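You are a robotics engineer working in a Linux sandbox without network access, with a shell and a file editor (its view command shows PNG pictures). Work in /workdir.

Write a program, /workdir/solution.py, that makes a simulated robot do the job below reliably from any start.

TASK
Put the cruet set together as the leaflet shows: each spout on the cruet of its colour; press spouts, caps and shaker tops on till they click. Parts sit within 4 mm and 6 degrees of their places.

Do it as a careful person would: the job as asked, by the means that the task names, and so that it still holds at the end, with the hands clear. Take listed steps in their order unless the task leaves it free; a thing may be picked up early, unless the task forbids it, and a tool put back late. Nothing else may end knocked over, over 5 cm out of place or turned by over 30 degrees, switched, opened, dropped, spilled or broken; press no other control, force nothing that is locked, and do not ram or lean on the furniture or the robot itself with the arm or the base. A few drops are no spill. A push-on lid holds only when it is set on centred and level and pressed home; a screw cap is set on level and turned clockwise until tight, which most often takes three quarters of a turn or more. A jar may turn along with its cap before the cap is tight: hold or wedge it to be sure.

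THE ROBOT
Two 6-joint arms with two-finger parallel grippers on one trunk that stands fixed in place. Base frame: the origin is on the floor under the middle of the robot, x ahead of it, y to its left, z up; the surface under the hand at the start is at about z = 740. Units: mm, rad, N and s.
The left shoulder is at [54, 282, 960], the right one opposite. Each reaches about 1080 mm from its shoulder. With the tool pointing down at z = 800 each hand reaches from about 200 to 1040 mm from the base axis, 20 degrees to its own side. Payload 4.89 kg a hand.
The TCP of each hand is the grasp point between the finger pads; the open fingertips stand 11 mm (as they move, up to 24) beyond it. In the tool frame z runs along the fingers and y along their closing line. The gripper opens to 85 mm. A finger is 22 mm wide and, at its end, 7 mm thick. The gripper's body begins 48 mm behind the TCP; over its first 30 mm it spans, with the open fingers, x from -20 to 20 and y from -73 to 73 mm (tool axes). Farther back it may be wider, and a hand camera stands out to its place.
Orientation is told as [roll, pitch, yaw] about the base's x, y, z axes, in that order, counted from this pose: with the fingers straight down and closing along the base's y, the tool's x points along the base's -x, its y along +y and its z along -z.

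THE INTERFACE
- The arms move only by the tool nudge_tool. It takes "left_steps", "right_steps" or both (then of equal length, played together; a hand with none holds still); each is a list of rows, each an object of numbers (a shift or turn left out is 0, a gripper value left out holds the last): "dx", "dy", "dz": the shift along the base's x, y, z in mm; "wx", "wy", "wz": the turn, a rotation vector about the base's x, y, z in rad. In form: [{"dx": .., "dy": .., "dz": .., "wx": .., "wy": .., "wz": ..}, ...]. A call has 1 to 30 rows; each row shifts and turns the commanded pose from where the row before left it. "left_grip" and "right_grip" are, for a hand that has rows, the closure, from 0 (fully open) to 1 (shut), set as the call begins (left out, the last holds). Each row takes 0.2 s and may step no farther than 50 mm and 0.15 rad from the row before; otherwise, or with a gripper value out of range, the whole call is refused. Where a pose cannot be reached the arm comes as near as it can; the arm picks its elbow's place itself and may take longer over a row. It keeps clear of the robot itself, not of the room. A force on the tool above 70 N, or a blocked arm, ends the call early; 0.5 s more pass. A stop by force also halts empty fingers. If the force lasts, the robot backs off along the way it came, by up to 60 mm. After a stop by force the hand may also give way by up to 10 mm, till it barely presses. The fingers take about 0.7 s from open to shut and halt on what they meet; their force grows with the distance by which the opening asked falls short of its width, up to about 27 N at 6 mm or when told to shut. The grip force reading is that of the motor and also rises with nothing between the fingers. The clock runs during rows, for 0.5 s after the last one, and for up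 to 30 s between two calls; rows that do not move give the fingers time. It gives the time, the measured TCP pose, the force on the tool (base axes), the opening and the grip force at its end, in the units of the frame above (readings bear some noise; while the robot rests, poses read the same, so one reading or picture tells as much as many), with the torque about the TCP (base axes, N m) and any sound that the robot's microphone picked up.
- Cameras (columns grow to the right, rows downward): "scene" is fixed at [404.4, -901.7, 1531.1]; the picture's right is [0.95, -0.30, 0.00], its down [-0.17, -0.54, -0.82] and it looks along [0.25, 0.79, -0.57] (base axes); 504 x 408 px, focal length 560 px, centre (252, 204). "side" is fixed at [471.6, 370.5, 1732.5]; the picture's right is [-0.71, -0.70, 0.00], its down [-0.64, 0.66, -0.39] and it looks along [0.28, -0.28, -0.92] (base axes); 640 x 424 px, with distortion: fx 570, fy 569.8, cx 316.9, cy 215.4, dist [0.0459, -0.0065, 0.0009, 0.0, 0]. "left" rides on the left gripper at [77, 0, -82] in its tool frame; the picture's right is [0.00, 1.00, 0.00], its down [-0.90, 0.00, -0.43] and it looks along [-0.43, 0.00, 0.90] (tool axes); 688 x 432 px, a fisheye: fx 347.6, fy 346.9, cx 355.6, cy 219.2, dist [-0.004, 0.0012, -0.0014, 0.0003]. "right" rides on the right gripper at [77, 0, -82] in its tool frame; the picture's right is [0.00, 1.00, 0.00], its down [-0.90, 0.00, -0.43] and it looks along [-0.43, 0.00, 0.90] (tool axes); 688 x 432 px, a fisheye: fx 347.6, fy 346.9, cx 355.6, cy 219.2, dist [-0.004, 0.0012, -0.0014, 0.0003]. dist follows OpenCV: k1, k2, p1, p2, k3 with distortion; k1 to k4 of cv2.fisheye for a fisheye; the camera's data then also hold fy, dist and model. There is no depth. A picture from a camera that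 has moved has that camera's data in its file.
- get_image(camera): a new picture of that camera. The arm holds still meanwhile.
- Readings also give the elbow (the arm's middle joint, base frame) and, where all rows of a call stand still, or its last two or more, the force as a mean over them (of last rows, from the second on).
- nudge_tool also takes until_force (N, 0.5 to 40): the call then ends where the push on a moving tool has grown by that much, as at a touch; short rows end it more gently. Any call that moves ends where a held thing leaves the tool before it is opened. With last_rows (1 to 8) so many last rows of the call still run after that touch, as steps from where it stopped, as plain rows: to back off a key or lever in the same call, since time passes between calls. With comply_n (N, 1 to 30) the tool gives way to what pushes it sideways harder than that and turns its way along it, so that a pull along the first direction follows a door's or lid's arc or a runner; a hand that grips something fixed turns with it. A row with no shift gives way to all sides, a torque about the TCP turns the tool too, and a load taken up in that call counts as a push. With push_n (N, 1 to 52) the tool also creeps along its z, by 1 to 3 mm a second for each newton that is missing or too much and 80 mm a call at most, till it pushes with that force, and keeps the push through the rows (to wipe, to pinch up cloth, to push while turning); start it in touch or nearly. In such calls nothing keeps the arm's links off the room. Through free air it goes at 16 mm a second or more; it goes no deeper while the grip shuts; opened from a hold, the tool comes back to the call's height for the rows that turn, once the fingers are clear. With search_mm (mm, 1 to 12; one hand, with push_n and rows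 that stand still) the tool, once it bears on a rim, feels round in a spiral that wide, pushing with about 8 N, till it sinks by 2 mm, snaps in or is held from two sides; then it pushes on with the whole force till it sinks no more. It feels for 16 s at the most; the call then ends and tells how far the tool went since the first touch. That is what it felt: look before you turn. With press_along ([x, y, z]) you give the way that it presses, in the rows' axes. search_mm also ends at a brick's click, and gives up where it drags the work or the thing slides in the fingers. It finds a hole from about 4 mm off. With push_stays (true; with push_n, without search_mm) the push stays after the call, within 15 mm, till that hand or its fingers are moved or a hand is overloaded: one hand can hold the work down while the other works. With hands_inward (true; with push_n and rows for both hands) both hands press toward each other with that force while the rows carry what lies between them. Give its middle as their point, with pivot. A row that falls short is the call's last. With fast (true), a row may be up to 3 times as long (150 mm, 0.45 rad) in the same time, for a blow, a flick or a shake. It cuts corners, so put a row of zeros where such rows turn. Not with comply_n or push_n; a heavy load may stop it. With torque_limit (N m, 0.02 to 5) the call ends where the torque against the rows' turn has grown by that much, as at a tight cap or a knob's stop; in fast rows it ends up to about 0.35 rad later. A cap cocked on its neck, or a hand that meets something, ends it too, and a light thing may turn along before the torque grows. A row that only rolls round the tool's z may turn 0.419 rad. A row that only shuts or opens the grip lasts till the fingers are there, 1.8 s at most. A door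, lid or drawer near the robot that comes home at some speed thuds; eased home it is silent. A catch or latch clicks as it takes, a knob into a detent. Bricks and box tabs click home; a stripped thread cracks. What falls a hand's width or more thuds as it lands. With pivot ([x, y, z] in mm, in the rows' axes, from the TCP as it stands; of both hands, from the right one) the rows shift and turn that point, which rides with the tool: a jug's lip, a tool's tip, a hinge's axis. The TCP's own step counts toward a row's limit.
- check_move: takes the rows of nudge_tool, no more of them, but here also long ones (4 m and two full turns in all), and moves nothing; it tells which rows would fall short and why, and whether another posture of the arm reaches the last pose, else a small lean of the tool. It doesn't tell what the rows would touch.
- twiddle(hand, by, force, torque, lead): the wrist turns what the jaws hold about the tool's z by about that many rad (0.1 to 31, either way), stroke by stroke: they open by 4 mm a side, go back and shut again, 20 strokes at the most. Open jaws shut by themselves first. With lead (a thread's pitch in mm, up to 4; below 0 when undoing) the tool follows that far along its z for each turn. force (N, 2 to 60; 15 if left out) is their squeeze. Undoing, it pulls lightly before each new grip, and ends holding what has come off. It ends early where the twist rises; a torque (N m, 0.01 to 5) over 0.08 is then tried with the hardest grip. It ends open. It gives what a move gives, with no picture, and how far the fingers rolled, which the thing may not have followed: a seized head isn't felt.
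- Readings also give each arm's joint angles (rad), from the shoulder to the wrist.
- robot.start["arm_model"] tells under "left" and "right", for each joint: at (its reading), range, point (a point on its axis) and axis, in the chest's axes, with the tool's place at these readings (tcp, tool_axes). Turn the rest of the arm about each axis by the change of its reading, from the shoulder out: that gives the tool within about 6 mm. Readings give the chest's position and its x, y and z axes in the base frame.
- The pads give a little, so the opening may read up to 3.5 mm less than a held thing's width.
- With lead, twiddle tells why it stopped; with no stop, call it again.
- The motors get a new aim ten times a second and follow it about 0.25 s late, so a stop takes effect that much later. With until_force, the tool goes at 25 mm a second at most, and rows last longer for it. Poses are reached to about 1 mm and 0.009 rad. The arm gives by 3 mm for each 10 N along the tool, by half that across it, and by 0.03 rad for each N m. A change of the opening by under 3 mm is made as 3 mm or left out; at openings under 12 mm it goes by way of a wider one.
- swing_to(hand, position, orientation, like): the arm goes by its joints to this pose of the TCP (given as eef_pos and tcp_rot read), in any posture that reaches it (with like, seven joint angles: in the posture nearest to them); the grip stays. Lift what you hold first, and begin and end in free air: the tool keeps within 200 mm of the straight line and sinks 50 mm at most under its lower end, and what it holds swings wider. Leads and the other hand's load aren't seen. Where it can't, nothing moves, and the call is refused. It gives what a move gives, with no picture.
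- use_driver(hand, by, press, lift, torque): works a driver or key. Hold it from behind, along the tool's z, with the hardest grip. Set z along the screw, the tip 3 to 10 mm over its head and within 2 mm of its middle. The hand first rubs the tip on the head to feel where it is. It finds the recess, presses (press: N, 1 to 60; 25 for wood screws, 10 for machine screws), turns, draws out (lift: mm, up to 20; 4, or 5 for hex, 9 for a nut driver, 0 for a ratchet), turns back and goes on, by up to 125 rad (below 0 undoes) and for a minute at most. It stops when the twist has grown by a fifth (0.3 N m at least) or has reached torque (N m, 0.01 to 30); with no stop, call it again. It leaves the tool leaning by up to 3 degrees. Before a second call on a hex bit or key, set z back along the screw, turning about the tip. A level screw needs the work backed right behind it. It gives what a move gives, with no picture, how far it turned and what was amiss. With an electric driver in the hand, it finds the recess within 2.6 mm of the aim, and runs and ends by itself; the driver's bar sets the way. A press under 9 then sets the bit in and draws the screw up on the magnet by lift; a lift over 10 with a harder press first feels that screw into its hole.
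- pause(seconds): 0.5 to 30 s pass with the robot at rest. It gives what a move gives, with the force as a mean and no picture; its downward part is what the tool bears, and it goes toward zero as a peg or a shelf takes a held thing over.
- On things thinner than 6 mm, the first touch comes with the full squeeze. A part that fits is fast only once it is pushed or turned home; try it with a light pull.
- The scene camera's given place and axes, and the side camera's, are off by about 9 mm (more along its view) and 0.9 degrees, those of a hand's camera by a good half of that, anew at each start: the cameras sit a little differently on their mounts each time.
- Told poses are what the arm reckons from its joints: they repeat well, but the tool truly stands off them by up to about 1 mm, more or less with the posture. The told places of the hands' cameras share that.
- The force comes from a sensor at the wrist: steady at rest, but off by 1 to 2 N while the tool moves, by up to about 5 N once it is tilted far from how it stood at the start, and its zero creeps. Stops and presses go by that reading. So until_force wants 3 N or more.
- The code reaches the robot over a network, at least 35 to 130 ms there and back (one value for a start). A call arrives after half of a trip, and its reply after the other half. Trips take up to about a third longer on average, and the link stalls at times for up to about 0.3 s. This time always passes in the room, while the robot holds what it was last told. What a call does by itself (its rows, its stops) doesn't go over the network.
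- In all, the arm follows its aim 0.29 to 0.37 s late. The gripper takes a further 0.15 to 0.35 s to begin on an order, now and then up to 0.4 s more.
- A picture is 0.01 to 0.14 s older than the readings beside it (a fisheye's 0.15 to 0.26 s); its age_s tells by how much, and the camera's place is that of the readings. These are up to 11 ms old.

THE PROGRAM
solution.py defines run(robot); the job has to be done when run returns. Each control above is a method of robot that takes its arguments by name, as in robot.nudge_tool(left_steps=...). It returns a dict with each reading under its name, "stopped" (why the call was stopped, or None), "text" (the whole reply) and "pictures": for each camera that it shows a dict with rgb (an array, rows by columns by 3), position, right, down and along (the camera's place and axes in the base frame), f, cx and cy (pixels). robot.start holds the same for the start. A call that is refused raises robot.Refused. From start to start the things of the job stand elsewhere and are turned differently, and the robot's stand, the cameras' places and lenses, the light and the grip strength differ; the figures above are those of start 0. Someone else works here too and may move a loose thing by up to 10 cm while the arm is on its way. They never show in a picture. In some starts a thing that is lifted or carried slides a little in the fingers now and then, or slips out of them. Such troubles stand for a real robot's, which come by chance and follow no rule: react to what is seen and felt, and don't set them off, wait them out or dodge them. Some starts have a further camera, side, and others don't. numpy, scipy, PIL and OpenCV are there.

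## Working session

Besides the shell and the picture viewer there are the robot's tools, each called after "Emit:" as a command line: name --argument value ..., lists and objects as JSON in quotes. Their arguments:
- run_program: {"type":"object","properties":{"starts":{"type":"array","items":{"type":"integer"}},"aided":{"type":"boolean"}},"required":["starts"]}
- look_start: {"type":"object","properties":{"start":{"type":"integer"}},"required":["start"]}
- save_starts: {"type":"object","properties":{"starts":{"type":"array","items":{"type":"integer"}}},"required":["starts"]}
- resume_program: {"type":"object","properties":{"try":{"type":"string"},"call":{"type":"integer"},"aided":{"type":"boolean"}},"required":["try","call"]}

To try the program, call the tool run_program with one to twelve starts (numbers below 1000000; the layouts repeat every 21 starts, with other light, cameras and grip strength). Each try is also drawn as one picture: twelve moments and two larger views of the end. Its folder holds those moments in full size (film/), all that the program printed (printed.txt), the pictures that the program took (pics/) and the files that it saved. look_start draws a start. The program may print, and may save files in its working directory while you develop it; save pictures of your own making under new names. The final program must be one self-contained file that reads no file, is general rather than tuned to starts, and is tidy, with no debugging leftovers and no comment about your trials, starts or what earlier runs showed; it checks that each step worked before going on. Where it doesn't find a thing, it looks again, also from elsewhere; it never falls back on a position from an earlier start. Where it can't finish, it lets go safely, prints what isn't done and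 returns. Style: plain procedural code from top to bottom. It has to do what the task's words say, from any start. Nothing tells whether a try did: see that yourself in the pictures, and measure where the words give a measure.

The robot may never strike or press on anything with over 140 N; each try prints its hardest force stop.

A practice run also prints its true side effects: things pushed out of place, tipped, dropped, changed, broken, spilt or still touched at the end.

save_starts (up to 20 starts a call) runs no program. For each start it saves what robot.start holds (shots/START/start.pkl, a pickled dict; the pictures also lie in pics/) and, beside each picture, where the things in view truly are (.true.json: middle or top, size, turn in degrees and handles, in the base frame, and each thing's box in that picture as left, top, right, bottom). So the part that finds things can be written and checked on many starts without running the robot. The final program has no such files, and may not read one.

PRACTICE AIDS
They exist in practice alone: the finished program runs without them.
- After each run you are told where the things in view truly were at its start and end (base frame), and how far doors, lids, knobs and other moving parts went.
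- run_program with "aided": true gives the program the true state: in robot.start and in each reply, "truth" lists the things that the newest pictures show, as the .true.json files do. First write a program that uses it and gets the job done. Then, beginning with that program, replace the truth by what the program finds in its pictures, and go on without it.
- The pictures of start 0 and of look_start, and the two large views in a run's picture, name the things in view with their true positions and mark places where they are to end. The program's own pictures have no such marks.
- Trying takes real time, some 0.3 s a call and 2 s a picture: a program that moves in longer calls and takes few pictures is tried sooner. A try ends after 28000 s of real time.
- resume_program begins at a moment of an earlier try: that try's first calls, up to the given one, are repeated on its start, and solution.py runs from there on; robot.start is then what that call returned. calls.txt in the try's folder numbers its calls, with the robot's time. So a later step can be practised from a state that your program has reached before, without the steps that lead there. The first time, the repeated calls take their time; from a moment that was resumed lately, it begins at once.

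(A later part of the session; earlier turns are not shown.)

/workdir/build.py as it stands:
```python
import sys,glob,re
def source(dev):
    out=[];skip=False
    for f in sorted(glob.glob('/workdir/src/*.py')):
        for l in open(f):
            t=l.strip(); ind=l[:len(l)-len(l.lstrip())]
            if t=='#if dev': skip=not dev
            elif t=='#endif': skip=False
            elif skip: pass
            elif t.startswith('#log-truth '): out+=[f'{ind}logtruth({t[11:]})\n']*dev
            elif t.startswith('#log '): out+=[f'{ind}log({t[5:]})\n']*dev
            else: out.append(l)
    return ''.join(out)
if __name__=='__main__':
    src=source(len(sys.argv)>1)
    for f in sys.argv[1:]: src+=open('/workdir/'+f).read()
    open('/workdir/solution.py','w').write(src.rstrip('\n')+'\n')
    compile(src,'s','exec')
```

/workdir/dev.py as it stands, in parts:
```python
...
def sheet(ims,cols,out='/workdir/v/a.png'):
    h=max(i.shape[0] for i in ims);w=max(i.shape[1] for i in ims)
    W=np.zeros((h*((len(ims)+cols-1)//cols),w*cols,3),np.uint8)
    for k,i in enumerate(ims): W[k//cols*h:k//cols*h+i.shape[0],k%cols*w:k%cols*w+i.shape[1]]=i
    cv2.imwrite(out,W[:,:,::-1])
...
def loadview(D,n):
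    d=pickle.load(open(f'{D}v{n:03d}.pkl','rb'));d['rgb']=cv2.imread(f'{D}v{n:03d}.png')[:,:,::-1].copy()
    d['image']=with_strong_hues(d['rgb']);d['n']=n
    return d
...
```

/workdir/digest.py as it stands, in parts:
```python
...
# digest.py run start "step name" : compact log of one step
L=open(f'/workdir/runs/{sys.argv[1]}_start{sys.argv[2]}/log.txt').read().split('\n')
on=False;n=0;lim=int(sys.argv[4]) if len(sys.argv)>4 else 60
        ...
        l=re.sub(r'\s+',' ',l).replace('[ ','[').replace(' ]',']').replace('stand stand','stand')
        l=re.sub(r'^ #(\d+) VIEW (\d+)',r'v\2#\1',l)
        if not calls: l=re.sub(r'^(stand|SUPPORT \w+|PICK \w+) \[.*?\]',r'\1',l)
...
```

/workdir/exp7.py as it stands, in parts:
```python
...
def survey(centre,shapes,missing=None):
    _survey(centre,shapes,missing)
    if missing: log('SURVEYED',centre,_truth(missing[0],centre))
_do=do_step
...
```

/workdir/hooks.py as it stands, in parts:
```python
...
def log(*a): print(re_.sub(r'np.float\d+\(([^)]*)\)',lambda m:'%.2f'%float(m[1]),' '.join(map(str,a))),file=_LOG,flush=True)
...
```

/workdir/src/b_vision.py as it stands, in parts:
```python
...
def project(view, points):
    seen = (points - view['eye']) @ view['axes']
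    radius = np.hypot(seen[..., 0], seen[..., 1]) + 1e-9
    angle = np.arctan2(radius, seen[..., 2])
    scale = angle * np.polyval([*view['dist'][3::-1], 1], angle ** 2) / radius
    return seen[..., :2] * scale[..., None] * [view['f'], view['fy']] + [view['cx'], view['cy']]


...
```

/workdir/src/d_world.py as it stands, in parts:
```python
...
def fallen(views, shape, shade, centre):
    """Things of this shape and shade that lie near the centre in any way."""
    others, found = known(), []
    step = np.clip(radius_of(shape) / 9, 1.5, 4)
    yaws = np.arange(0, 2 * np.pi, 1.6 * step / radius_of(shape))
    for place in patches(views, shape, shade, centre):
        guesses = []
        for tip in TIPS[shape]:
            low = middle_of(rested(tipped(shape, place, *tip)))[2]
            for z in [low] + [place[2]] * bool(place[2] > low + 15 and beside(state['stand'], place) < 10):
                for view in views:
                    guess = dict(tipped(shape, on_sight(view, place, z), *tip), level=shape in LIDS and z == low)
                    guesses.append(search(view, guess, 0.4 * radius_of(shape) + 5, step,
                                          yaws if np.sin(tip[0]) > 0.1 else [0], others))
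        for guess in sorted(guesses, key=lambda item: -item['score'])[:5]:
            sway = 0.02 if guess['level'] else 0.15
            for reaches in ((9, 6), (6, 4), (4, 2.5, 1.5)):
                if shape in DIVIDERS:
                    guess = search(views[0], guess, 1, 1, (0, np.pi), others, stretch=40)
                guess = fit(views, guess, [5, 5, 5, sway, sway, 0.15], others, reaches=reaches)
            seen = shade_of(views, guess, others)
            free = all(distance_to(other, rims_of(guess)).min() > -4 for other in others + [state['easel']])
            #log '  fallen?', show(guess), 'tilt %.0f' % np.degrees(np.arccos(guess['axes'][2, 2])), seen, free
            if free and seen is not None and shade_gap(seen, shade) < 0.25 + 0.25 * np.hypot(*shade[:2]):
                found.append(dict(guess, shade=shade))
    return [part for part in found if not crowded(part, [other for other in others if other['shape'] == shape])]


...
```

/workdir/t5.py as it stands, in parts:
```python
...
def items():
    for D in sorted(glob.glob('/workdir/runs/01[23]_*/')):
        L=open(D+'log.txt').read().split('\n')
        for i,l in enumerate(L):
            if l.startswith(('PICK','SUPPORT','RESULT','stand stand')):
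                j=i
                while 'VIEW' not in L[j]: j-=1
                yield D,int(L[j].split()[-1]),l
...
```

Emit:
run_program --starts '[53,55]' --aided true

```text
start 53: the program ran to its end; ended at 1820 s after 691 calls; force stops 0; side effects: none; picture: runs/019_start53/film.png
truly, at the start (base frame, mm): marble cruet stand middle [778.0, 175.0, 763.0], turned -30.0 degrees; short divider middle [1034.0, 376.0, 761.0], turned -133.0 degrees; short divider middle [1074.0, 339.0, 761.0], turned -133.0 degrees; long divider middle [1115.0, 301.0, 761.0], turned -133.0 degrees; brown soy cruet middle [731.0, -47.0, 788.0], turned -128.0 degrees; blue vinegar cruet middle [663.0, -101.0, 788.0], turned 42.0 degrees; yellow patis cruet middle [633.0, -174.0, 788.0], turned -128.0 degrees; red ketchup cruet middle [668.0, 2.0, 788.0], turned -128.0 degrees; square salt shaker middle [594.0, -47.0, 788.0], turned 14.0 degrees; square pepper shaker middle [570.0, -124.0, 788.0], turned -128.0 degrees; brown cruet spout middle [518.0, -20.0, 760.0], turned -128.0 degrees; white spout cap middle [1005.0, 504.0, 752.0], turned -133.0 degrees; blue cruet spout middle [590.0, 72.0, 760.0], turned -128.0 degrees; white spout cap middle [971.0, 467.0, 752.0], turned -133.0 degrees; yellow cruet spout middle [497.0, -101.0, 760.0], turned -2.0 degrees; white spout cap middle [937.0, 431.0, 752.0], turned -133.0 degrees
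truly, at the end (base frame, mm): marble cruet stand middle [778.0, 175.0, 763.0], turned -30.0 degrees; short divider middle [803.0, 161.0, 769.0], turned -120.0 degrees; short divider middle [753.0, 190.0, 769.0], turned -120.0 degrees; long divider middle [778.0, 176.0, 769.0], turned 150.0 degrees; brown soy cruet middle [812.0, 123.0, 796.0], turned -119.0 degrees; blue vinegar cruet middle [715.0, 178.0, 796.0], turned 60.0 degrees; yellow patis cruet middle [841.0, 172.0, 796.0], turned -119.0 degrees; red ketchup cruet middle [743.0, 227.0, 796.0], turned -120.0 degrees; square salt shaker middle [794.0, 199.0, 796.0], turned 150.0 degrees; square pepper shaker middle [766.0, 152.0, 796.0], turned -120.0 degrees; brown cruet spout middle [812.0, 123.0, 844.0], turned -163.0 degrees; white spout cap middle [743.0, 227.0, 858.0], turned -13.0 degrees; blue cruet spout middle [715.0, 178.0, 844.0], turned -112.0 degrees; white spout cap middle [841.0, 172.0, 858.0], turned -147.0 degrees; yellow cruet spout middle [841.0, 172.0, 844.0], turned 43.0 degrees; white spout cap middle [715.0, 178.0, 858.0], turned -158.0 degrees
solution.py:891: RuntimeWarning: invalid value encountered in arccos
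  log('LOOSE', colours[c], show(parts[k]), 'tilt %.0f' % np.degrees(np.arccos(parts[k]['axes'][2, 2])), parts[k]['shade'])
The cruet set is put together.

start 55: the program ran to its end; ended at 3030 s after 878 calls; force stops 1, the hardest at 70 N; side effects: none; picture: runs/019_start55/film.png
truly, at the start (base frame, mm): marble cruet stand middle [548.0, 509.0, 763.0], turned 175.0 degrees; short divider middle [511.0, 822.0, 761.0], turned -97.0 degrees; short divider middle [566.0, 815.0, 761.0], turned -97.0 degrees; long divider middle [620.0, 808.0, 761.0], turned -97.0 degrees; brown soy cruet middle [573.0, 312.0, 788.0], turned -92.0 degrees; blue vinegar cruet middle [571.0, 232.0, 788.0], turned -92.0 degrees; yellow patis cruet middle [568.0, 152.0, 788.0], turned -92.0 degrees; red ketchup cruet middle [493.0, 314.0, 788.0], turned -92.0 degrees; square salt shaker middle [491.0, 234.0, 788.0], turned -92.0 degrees; square pepper shaker middle [498.0, 151.0, 788.0], turned -161.0 degrees; brown cruet spout middle [385.0, 209.0, 760.0], turned -92.0 degrees; white spout cap middle [414.0, 910.0, 752.0], turned -97.0 degrees; blue cruet spout middle [389.0, 325.0, 760.0], turned -92.0 degrees; white spout cap middle [407.0, 860.0, 752.0], turned -97.0 degrees; yellow cruet spout middle [365.0, 145.0, 760.0], turned 33.0 degrees; white spout cap middle [401.0, 811.0, 752.0], turned -97.0 degrees
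truly, at the end (base frame, mm): marble cruet stand middle [548.0, 510.0, 763.0], turned 175.0 degrees; short divider middle [576.0, 507.0, 769.0], turned -95.0 degrees; short divider middle [581.0, 618.0, 743.0], turned -9.0 degrees; long divider middle [686.0, 723.0, 743.0], turned -98.0 degrees; brown soy cruet middle [602.0, 478.0, 796.0], turned -5.0 degrees; blue vinegar cruet middle [490.0, 487.0, 796.0], turned -96.0 degrees; yellow patis cruet middle [606.0, 534.0, 796.0], turned 175.0 degrees; red ketchup cruet middle [496.0, 542.0, 796.0], turned -95.0 degrees; square salt shaker middle [464.0, 137.0, 767.0], turned -122.0 degrees; square pepper shaker middle [547.0, 487.0, 796.0], turned -92.0 degrees; brown cruet spout middle [602.0, 478.0, 844.0], turned -65.0 degrees; white spout cap middle [496.0, 542.0, 858.0], turned -114.0 degrees; blue cruet spout middle [490.0, 487.0, 844.0], turned -51.0 degrees; white spout cap middle [490.0, 487.0, 858.0], turned -141.0 degrees; yellow cruet spout middle [606.0, 534.0, 844.0], turned 75.0 degrees; white spout cap middle [606.0, 534.0, 858.0], turned 53.0 degrees
solution.py:891: RuntimeWarning: invalid value encountered in arccos
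  log('LOOSE', colours[c], show(parts[k]), 'tilt %.0f' % np.degrees(np.arccos(parts[k]['axes'][2, 2])), parts[k]['shade'])
Not done: short divider 2, long divider, white bottle, black shaker top, white shaker top.
```

```bash
cd /workdir && sed -i "s/np.arccos(parts\[k\]\['axes'\]\[2, 2\])/np.arccos(np.clip(parts[k]['axes'][2, 2], -1, 1))/; s/np.arccos(guess\['axes'\]\[2, 2\])/np.arccos(np.clip(guess['axes'][2, 2], -1, 1))/" src/d_world.py && cat > drops.py <<'E'
import sys,re
# drops.py RUN START [step] : what happened after each injected drop
L=open(f'/workdir/runs/{sys.argv[1]}_start{sys.argv[2]}/log.txt').read().split('\n')
def tidy(l):
    l=re.sub(r'array\(|\)|np\.\w+\(|\'','',l); l=re.sub(r'(\d+\.\d\d)\d+',r'\1',l); l=re.sub(r'(\d\d\d)\.\d*',r'\1',l)
    return re.sub(r'\s+',' ',l).replace('[ ','[').replace(' ]',']').replace(', ',',')
on=False;name='';view='';loose=[];n=0
for l in L:
    if l.startswith('====='): name=l[6:]; on=False; n=0; shape=[v for k,v in {'short':'short','long':'long','cap':'cap','top':'top','spout':'spout','bottle':'bottle','end':'end'}.items() if k in name][0]
    if len(sys.argv)>3 and name not in sys.argv[3:]: continue
    if l.startswith(('DROP','LOST')) and not on: on=True; print('==',name,tidy(l)); continue
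    if not on: continue
    m=re.match(r'  #(\d+) VIEW (\d+)',l)
    if m: view=f'v{m[2]}#{m[1]}'
    if l.startswith('LOOSE') and f' {shape} [' in l and (shape not in('bottle','spout') or l.split()[1] in name): loose.append(tidy(re.sub(r' n \d+| yaw \S+| \[[^\[]*$','',l[6:]).replace('None ','').replace(shape+' ','')))
    elif l.startswith('SURVEYED'):
        n+=1
        if n<=(12 if len(sys.argv)>3 else 4): print(' ',view,[x for x in loose if not x.endswith('tilt 0') or len(loose)==1] or f'{len(loose)} upright','truth',tidy(l[l.index(']')+1:])[:110])
        loose=[]
    elif l.startswith(('RESCUE','SETDOWN','FAILED','LOST','TOUCH','PICK')) and n<=(12 if len(sys.argv)>3 else 4): print('  ',tidy(re.sub(r'\(np.float64.*|\(\d.*\)$','',l) if l.startswith('SETDOWN') else l)[:130 if l.startswith('RES') else 70])
    elif 'stopped' in l and 'TOUCH' not in l or 'thud' in l or 'reach' in l: print('  !',tidy(l)[:200])
E
python3 drops.py 019 53; python3 drops.py 019 55
```

```text
== short divider 2 DROP 0.28 [921 350 893]
  v18#58 ['[894 316 743] score 0.20 tilt 0'] truth  [(short divide,[894,317,768],12]
   PICK short [892 313 743] yaw 39.2 score 0.20 n 178 [-1.52 -2.91 0.]
   TOUCH short divider 2 15.7 [0.06 -0.04 15.73]
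   TOUCH short divider 2 0.1 [-0.54 -0.22 0.12]
== long divider DROP 0.94 [793 187 893]
  v27#96 0 upright truth  [(long divider,[799,193,803],0]
  v29#100 0 upright truth  [(long divider,[799,193,803],0]
  v31#104 0 upright truth  []
  v33#108 0 upright truth  [(long divider,[799,193,803],0]
== white bottle DROP 0.66 [725 117 953]
  v56#211 ['white [604 198 767] score 0.36 tilt 96'] truth  [(square salt ,[631,162,763],90,(square peppe,[766,152,796],0]
   RESCUE ([624,169,775],[0.01,0.03,-0.95],{pitch: -0.08,width: 46,wide: 66,cost: 4.26}
   SETDOWN 0.3 [556 -82.41 778] [0. -0.08 -1.05] 
  v58#223 ['white [539 -54.35 772] score 0.28 tilt 93'] truth  [(square salt ,[563,-93.0,767],90]
   RESCUE ([557,-84.25,783],[0.02,0.03,2.11],{pitch: 0.08,width: 46,wide: 66,cost: 4.26}
   SETDOWN 8.9 [804 306 773] [0. 0.08 -0.52] 
  v60#235 ['white [834 292 763] score 0.35 tilt 89'] truth  [(square salt ,[796,313,763],90]
   RESCUE ([799,311 ,774],[0.03,-0.35,-0.52],{pitch: 1.10,width: 46,wide: 66,cost: 1.32}
   SETDOWN 0.4 [796 322 780] [-0. 1.1 1.57] 
  v62#247 ['white [798 313 739] score 0.44 tilt 0'] truth  [(square salt ,[799,313,784],0]
   PICK bottle [798 313 739] yaw 1.8 score 0.44 n 249 [0.06 -0.56 0.]
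   TOUCH white bottle 1.1 [-0.4 0.05 1.08]
== black shaker top DROP 0.39 [883 289 881]
  v68#273 ['[1014 436 741] score 0.51 tilt 1'] truth  []
   PICK top [865 261 739] yaw 0.0 score 0.47 n 143 [0.01 -0.42 0.]
   TOUCH black shaker top 1.6 [-0.15 0.1 1.61]
== yellow bottle DROP 0.86 [812 125 956]
  v83#359 ['yellow [841 147 812] score 0.39 tilt 92'] truth  [(brown soy cr,[812,123,796],0,(yellow patis,[870,181,809],90,(square peppe,[766,152,796],0]
   RESCUE ([867,178,821],[-0.02,-0.41,-2.25],{pitch: 1.10,width: 46,wide: 66,cost: 1.39}
   SETDOWN 10.2 [576 -79.71 785] [0. 1.1 -2.09] 
  v85#371 ['yellow [583 -68.15 743] score 0.43 tilt 0'] truth  [(yellow patis,[583,-69.0,788],0]
   PICK bottle [582 -68.63 743] yaw 59.6 score 0.47 n 249 [-0.15 -0.48 0.
   TOUCH yellow bottle 0.7 [0.27 0.16 0.71]
== brown spout DROP 0.61 [697 67.8 884]
  v94#410 ['brown [720 85.38 739] score 0.21 tilt 0'] truth  [(brown cruet ,[720,85.0,756],0]
   PICK spout [720 85.35 739] yaw 0.0 score 0.31 n 159 [0.23 -0.03 0.]
   TOUCH brown spout 1.4 [0.22 -0.01 1.36]
== red spout DROP 0.44 [637 116 900]
  v106#501 ['red [657 139 736] score 0.26 tilt 2'] truth  []
   PICK spout [659 140 736] yaw 8.9 score 0.37 n 159 [1.55 1.43 0.]
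   TOUCH red spout 8.4 [0.91 0.11 8.39]
== blue spout cap DROP 0.34 [859 342 906]
  v115#555 3 upright truth  [(white spout ,[831,311,748],0]
   PICK cap [831 310 740] yaw 1.2 score 0.41 n 65 [0.05 -0.17 0.]
   TOUCH blue spout cap 1.6 [-0.04 -0.06 1.63]
== red spout cap DROP 0.6 [844 334 906]
  v124#598 ['[832 275 747] score 0.28 tilt 88'] truth  [(white spout ,[840,279,748],90]
   RESCUE ([847,280,767],[0. ,-0.33,-2.84],{pitch: 1.10,width: 16.2,wide: 36.2,cost: 1.27}
   SETDOWN -0.4 [494 -5.35 762] [0. 1.1 0.] 
  v126#612 ['[460 -1.19 756] score 0.30 tilt 91'] truth  [(white spout ,[468,-2.0,752],90]
   RESCUE ([476,-2.08,773],[0. ,-0.38,-3.2],{pitch: 1.10,width: 16.2,wide: 26.2,cost: 3.03}
   SETDOWN -1.2 [494 -5.35 761] [0. 1.1 0.] 
  v128#625 ['[480 -3.3 748] score 0.27 tilt 88'] truth  [(white spout ,[473,-4.0,752],90]
   RESCUE ([467,-3.5 ,770],[0. ,-0.19,0.01],{pitch: 1.10,width: 16.2,wide: 36.2,cost: 3.32}
   SETDOWN 2.4 [504 -5.35 767] [0. 1.1 0.] 
  v130#637 ['[473 -5.03 751] score 0.23 tilt 87'] truth  [(white spout ,[481,-5.0,752],90]
   RESCUE ([495,-4.66,770],[0. ,-0.63,-3.13],{pitch: 0.90,width: 16.2,wide: 36.2,cost: 1.50}
   SETDOWN 1.4 [512 7.18 766] [0. 0.9 -0.52] 
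== short divider 2 DROP 0.78 [529 578 891]
  v18#51 0 upright truth  [(short divide,[529,572,803],0]
  v20#55 ['[507 449 789] score 0.23 tilt 66'] truth  [(short divide,[529,572,803],0]
   RESCUE ([505,439,808],[-0.42,-0.08,-0.05],{pitch: 0.0,width: 34,wide: 54,cost: 19.82}
  v22#64 0 upright truth  []
  v24#68 ['[340 304 743] score 0.17 tilt 0'] truth  []
   PICK short [335 304 743] yaw 89.2 score 0.05 n 128 [-5.39 0.16 0.]
== long divider DROP 0.17 [595 745 892]
  v62#176 ['[603 733 751] score 0.33 tilt 82'] truth  [(long divider,[620,729,755],90]
   RESCUE ([617,729,770],[-0.14,-0.01,1.34],{pitch: 0.0,width: 34,wide: 54,cost: 0.84}
  v64#185 0 upright truth  [(long divider,[673,725,743],90]
  v66#189 ['[659 518 895] score 0.26 tilt 109'] truth  [(long divider,[673,725,743],90]
   RESCUE ([639,519,902],[0.33,-0.09,-1.59],{pitch: 0.0,width: 34,wide: 54,cost: 3.51}
  v68#198 ['[556 668 739] score 0.20 tilt 0'] truth  [(long divider,[673,725,743],90]
   PICK long [552 666 739] yaw 170 score 0.06 n 180 [-4.71 -1.49 0.]
== white bottle DROP 0.66 [527 429 953]
  v91#288 ['white [575 376 785] score 0.35 tilt 103'] truth  [(square salt ,[556,339,775],102,(square peppe,[546,486,796],0]
   RESCUE ([559,345,789],[-0.11,0. ,-2.04],{pitch: -0.23,width: 46,wide: 66,cost: 4.67}
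   SETDOWN 6.3 [453 145 778] [0. -0.23 -0.52] 
  v93#300 ['white [424 161 770] score 0.33 tilt 92'] truth  [(square salt ,[464,139,767],90]
   RESCUE ([455,143,781],[-0. ,-0.04,-0.52],{pitch: -0.08,width: 46,wide: 66,cost: 4.26}
   SETDOWN 6.2 [456 143 777] [0. -0.08 -0.52] 
  v95#312 ['white [426 161 771] score 0.31 tilt 92'] truth  [(square salt ,[466,139,767],90]
   RESCUE ([456,144,781],[0.01,-0.04,-0.53],{pitch: -0.08,width: 46,wide: 66,cost: 4.26}
   SETDOWN 5.9 [456 143 778] [0. -0.08 -0.52] 
  v97#324 ['white [426 160 767] score 0.35 tilt 89'] truth  [(square salt ,[466,138,767],90]
   RESCUE ([458,142,780],[0.01,0.06,-0.52],{pitch: 0.07,width: 46,wide: 66,cost: 4.26}
   SETDOWN 6.2 [456 143 778] [0. 0.07 -0.52] 
== black shaker top DROP 0.73 [520 564 881]
  v108#393 ['[468 860 743] score 0.25 tilt 0'] truth  []
  v110#397 ['[468 860 743] score 0.25 tilt 0'] truth  []
  v112#401 ['[474 859 743] score 0.22 tilt 0'] truth  []
  v114#405 ['[478 464 769] score 0.25 tilt 85'] truth  []
   RESCUE ([468,439,786],[0.65,0.61,-1.17],{pitch: -0.60,width: 36,wide: 56,cost: 15.89}
  !  #417 t=1761 n=1 d=[0. 0. 0.] {left_grip: 1.0} p=[551,568,810] F=[0.2,-0.1,0.6] w=0.0 stopped in row 1: the force on the tool passed its limit at 70 N (the readings are from after the stop; the comman
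== yellow bottle DROP 0.66 [592 400 953]
  v166#608 ['yellow [588 408 761] score 0.38 tilt 75'] truth  [(brown soy cr,[601,478,796],0,(yellow patis,[593,366,774],75,(square salt ,[464,137,767],90]
   RESCUE ([592,373,782],[0.03,-0.11,1.65],{pitch: 1.10,width: 46,wide: 56,cost: 3.50}
   SETDOWN 0.1 [562 127 784] [0. 1.1 -0.52] 
  v168#620 ['yellow [556 130 743] score 0.46 tilt 0'] truth  [(yellow patis,[557,130,788],0,(square salt ,[464,137,767],90]
   PICK bottle [556 130 743] yaw 60.2 score 0.45 n 247 [0.46 -0.54 0.]
   TOUCH yellow bottle 0.4 [-0.09 0.05 0.45]
== brown spout DROP 0.17 [420 241 881]
  v177#659 ['brown [449 281 743] score 0.40 tilt 0'] truth  [(brown cruet ,[450,281,760],0]
   PICK spout [449 280 743] yaw 0.0 score 0.43 n 157 [0.08 -0.15 0.]
   TOUCH brown spout 1.2 [0.37 0.17 1.18]
== red spout DROP 0.61 [451 428 901]
  v189#740 ['red [429 370 739] score 0.36 tilt 0'] truth  [(blue cruet s,[490,487,844],0]
   PICK spout [429 370 739] yaw 0.0 score 0.37 n 148 [0.34 -0.21 0.]
   TOUCH red spout 1.1 [0.17 0.03 1.06]
== blue spout cap DROP 0.22 [424 737 905]
  v198#790 ['[430 666 754] score 0.47 n tilt 180'] truth  [(white spout ,[430,667,748],180]
   RESCUE ([433,680,766],[0. ,-0.59,-1.83],{pitch: 0.98,width: 16.2,wide: 36.2,cost: 5.41}
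   SETDOWN 1.2 [574 132 765] [0. 0.98 0.] 
  v200#803 ['[564 133 751] score 0.27 tilt 90'] truth  [(white spout ,[557,133,752],90]
   RESCUE ([547,133,770],[-0. ,-0.38,-0.02],{pitch: 1.10,width: 16.2,wide: 36.2,cost: 1.34}
   SETDOWN -0.4 [572 132 762] [0. 1.1 0.] 
  v202#815 ['[555 132 743] score 0.50 tilt 1'] truth  [(white spout ,[556,132,752],0]
   PICK cap [418 855 743] yaw 3.6 score 0.35 n 64 [-0.09 -0.91 0.]
   TOUCH blue spout cap 6.6 [0.06 0.47 6.57]
== red spout cap DROP 0.34 [445 784 906]
  v211#859 ['[452 742 743] score 0.36 tilt 0'] truth  [(white spout ,[453,742,752],0]
   PICK cap [452 741 743] yaw 0.0 score 0.36 n 64 [0.24 -0.59 0.]
   TOUCH red spout cap 1.3 [0.47 0.02 1.32]
```

```bash
cd /workdir
sed -n '/^RESCUE (array(\[617/,+9p' runs/019_start55/log.txt | cut -c1-200; echo; grep -n -A11 "^RESCUE (array(\[\(847\|476\)" runs/019_start53/log.txt | cut -c1-170 | grep -v RESCUE; python3 - <<'E'
from dev import *
A='/workdir/runs/019_start55/';B='/workdir/runs/019_start53/'
sheet([loadview(D,n)['rgb'] for D,n in ((A,61),(A,63),(A,107),(A,108))],2)
E
```

```text
RESCUE (array([617.46, 729.77, 770.58]), array([-0.14, -0.01,  1.34]), {'pitch': 0.0, 'width': 34, 'wide': 54, 'cost': 0.84})
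  #177 t=697.2 n=7 d=[  31.7  -25.4 -143.6] {'left_grip': 0.37} p=[617.7,729.7,804.9] F=[-0.3,-0.1,0.6] w=54.1 
  #178 t=699.4 n=5 d=[  0.    0.  -34.7] {'until_force': 7} p=[617.7,730.0,778.9] F=[-0.5,0.0,1.4] w=54.1 stopped in row 5: TOUCH
  #179 t=701.0 n=1 d=[0. 0. 0.] {'left_grip': 1.0} p=[617.5,729.7,779.5] F=[-0.4,0.1,2.4] w=0.0 
  #180 t=702.5 n=1 d=[0. 0. 0.] {'left_grip': 0.37} p=[617.4,729.5,778.2] F=[-0.1,-0.3,0.4] w=54.1 
  #181 t=704.1 n=4 d=[ 0.  0. 30.]  p=[617.3,729.7,809.0] F=[-0.3,-0.4,-0.3] w=54.1 
  #182 t=707.7 n=14 d=[-22.6   1.3 156.3] {'left_grip': 0.0} p=[595.2,731.0,964.8] F=[-0.3,-0.9,-0.2] w=85.3 
  #183 VIEW 63
  #184 t=710.8 n=11 d=[26.8 42.6 -4.3] {'left_grip': 0.0} p=[622.5,773.2,961.3] F=[-0.8,-0.5,-0.3] w=85.3 
  #185 VIEW 64

1781-  #600 t=1566.8 n=31 d=[ -21.4  -57.2 -147.1] {'left_grip': 0.58} p=[847.1,280.4,802.2] F=[0.4,-1.0,0.1] w=36.5 
1782-  #601 t=1568.9 n=5 d=[  0.    0.  -34.3] {'until_force': 7} p=[847.0,280.7,767.5] F=[-0.2,-0.9,1.0] w=36.5 
1783-  #602 t=1570.4 n=1 d=[0. 0. 0.] {'left_grip': 1.0} p=[847.0,280.7,767.4] F=[-0.2,-0.8,1.1] w=15.9 
1784-  #603 t=1571.9 n=4 d=[ 0.  0. 30.]  p=[846.6,280.6,797.3] F=[0.0,-0.7,0.4] w=15.9 
1785-SETDOWN -0.4 [494.54  -5.35 762.4 ] [0.  1.1 0. ] (716.88, 0.19, -0.41, 959.65)
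1786-  #605 t=1581.0 n=34 d=[-352.6 -285.6   -9.8]  p=[493.6,-5.5,787.3] F=[-1.3,0.2,3.0] w=15.9 
1787-  #606 t=1583.1 n=8 d=[  0.   0. -37.] {'until_force': 6} p=[493.8,-5.0,764.4] F=[-1.5,0.0,3.2] w=15.9 stopped in row 7: TOUCH
1788-  #607 t=1584.4 n=1 d=[0. 0. 0.] {'left_grip': 0.72} p=[493.8,-5.0,764.4] F=[-1.8,0.1,2.6] w=24.4 
1789-  #608 t=1586.3 n=6 d=[ 0.  0. 48.]  p=[493.8,-4.8,811.9] F=[-1.8,0.2,2.3] w=24.4 
1790-  #609 t=1591.4 n=22 d=[-17.1   8.  144.9] {'left_grip': 0.0} p=[475.9,2.6,956.5] F=[0.7,-0.1,-0.4] w=84.7 
1791-  #610 VIEW 125
--
1858-  #613 t=1610.5 n=25 d=[ -35.2   30.7 -143.4] {'left_grip': 0.69} p=[475.4,-1.8,809.0] F=[-1.0,-0.2,1.7] w=26.7 
1859-  #614 t=1612.7 n=5 d=[  0.   0. -36.] {'until_force': 7} p=[475.4,-2.0,775.1] F=[-0.5,-0.8,6.4] w=26.7 
1860-  #615 t=1614.0 n=1 d=[0. 0. 0.] {'left_grip': 1.0} p=[476.0,-1.7,774.4] F=[0.3,0.8,4.8] w=16.8 
1861-  #616 t=1615.5 n=4 d=[ 0.  0. 30.]  p=[475.1,-1.8,803.4] F=[-0.3,-0.9,1.3] w=16.8 
1862-SETDOWN -1.2 [494.21  -5.35 761.5 ] [0.  1.1 0. ] (716.60, 0.19, -0.41, 958.74)
1863-  #618 t=1625.1 n=37 d=[ 17.9  -3.3 -16.7]  p=[493.0,-4.5,786.6] F=[-1.0,-0.2,3.0] w=16.5 
1864-  #619 t=1627.1 n=8 d=[  0.   0. -37.] {'until_force': 6} p=[492.9,-4.5,764.5] F=[-2.1,0.1,3.1] w=16.5 stopped in row 7: TOUCH
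1865-  #620 t=1628.5 n=1 d=[0. 0. 0.] {'left_grip': 0.71} p=[492.9,-4.5,764.6] F=[-1.9,-0.2,2.2] w=24.4 
1866-  #621 t=1630.3 n=6 d=[ 0.  0. 48.]  p=[493.0,-4.4,812.4] F=[-2.0,-0.2,2.5] w=24.4 
1867-  #622 t=1636.0 n=25 d=[-12.2   6.5 144.6] {'left_grip': 0.0} p=[481.2,1.0,957.8] F=[1.5,-0.1,-0.1] w=85.3 
1868-  #623 VIEW 127
```

View /workdir/v/a.png

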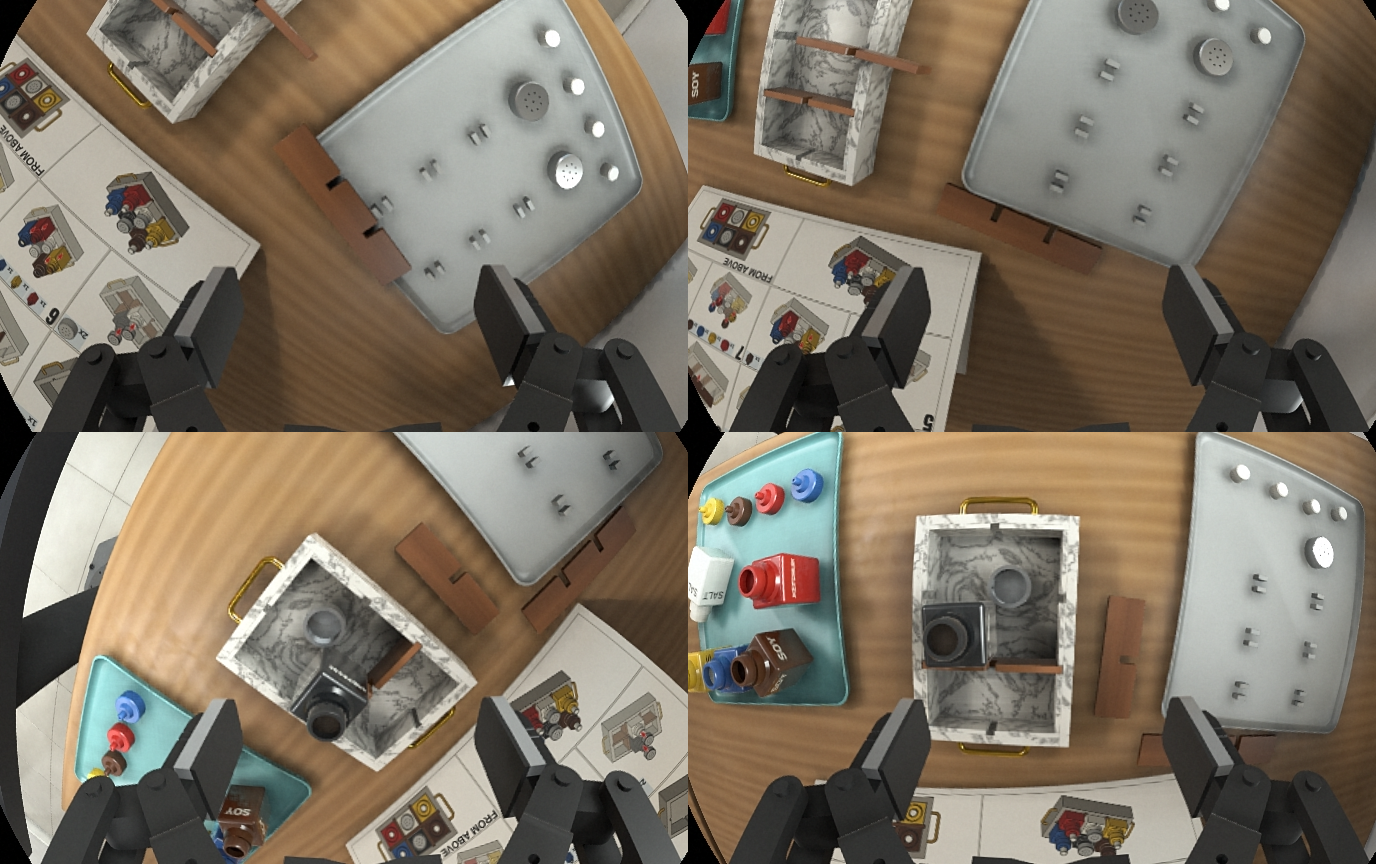

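```bash
cd /workdir && python3 - <<'E'
from dev import *
B='/workdir/runs/019_start53/'
ims=[]
for n in (124,126,128,130):
    st=loadview(B,n+1)['state']
    for k in (n-1,n):
        v=loadview(B,k); t=[t for t in v['truth'] if 'cap' in t['name'] and t['tilt']>20][0]
        u=project(v,np.array(t['centre'])); ims.append(cv2.resize(cv2.getRectSubPix(v['rgb'],(40,40),(float(u[0]),float(u[1]))),(170,170),interpolation=cv2.INTER_CUBIC))
    print(n,t['centre'],t['yaw'],t['tilt'], project(v,np.array(t['centre'])+[10,0,0])-u)
sheet(ims,8)
E
grep "fallen?" runs/019_start53/log.txt | grep "cap \[ *4[4-9]" | awk '{print}' | cut -c1-110 | sed -n '1,5p;11,15p'
```

```text
124 [840.0, 279.0, 748.0] -163.0 90 [-4.71 10.14]
126 [468.0, -2.0, 752.0] -1.0 90 [6.91 8.9 ]
128 [473.0, -4.0, 752.0] 2.0 90 [10.35  4.49]
130 [481.0, -5.0, 752.0] 1.0 90 [-3.73 10.56]
  fallen? cap [460.74  -1.3  756.11] yaw -22.7 score 0.27 n 152 tilt 90 [ 0.   -0.01  0.55] True
  fallen? cap [468.88  -9.44 749.72] yaw 82.3 score 0.24 n 138 tilt 90 [-0.01 -0.01  0.56] True
  fallen? cap [468.88  -0.42 748.11] yaw -0.7 score 0.20 n 109 tilt 1 [0.   0.   0.58] True
  fallen? cap [458.11  -1.64 745.68] yaw 0.5 score 0.10 n 121 tilt 36 [-0.3  -0.02 -0.24] True
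  fallen? cap [468.51  -8.05 752.8 ] yaw -92.8 score 0.16 n 144 tilt 132 [-0.01 -0.01  0.56] True
  fallen? cap [460.65  -1.19 756.19] yaw 179.0 score 0.30 n 176 tilt 91 [-0.   -0.01  0.56] True
  fallen? cap [468.54  -8.   753.  ] yaw -92.5 score 0.16 n 144 tilt 132 [-0.01 -0.01  0.56] True
  fallen? cap [468.34  -7.58 741.4 ] yaw 87.7 score 0.13 n 128 tilt 39 [-0.03 -0.03  0.5 ] True
  fallen? cap [475.31  -1.48 749.15] yaw -178.7 score 0.02 n 131 tilt 38 [-0.1  -0.01  0.47] True
  fallen? cap [468.86  -0.37 748.22] yaw -0.9 score 0.20 n 109 tilt 1 [0.   0.   0.58] True
```

View /workdir/v/a.png

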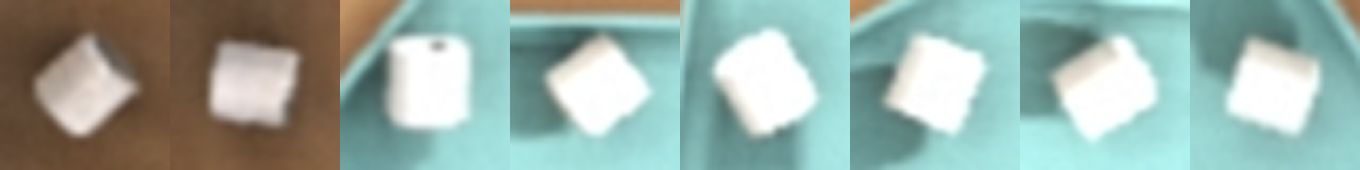

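```bash
cd /workdir && ls && wc -l src/*.py
```

```text
build.py
dev.py
digest.py
drops.py
ed.py
exp1.py
exp2.py
exp3.py
exp4.py
exp5.py
exp6.py
exp7.py
fine0.pkl
fine1.pkl
he0.npy
he6.npy
hooks.py
inhand.py
kin.py
lib0.py
meas.py
mont.py
o0.txt
o1.txt
pics
pressstat.py
reach.py
reach2.py
runs
shots
solution.py
src
src_0013
src_0018
start0
summ.py
t1.py
t10.py
t2.py
t3.py
t4.py
t5.py
t6.py
t7.py
t8.py
t9.py
tr.py
tune.py
v
vis0.py
  163 src/a_head.py
  334 src/b_vision.py
  155 src/c_motion.py
  257 src/d_world.py
  605 src/e_hands.py
 1514 total
```

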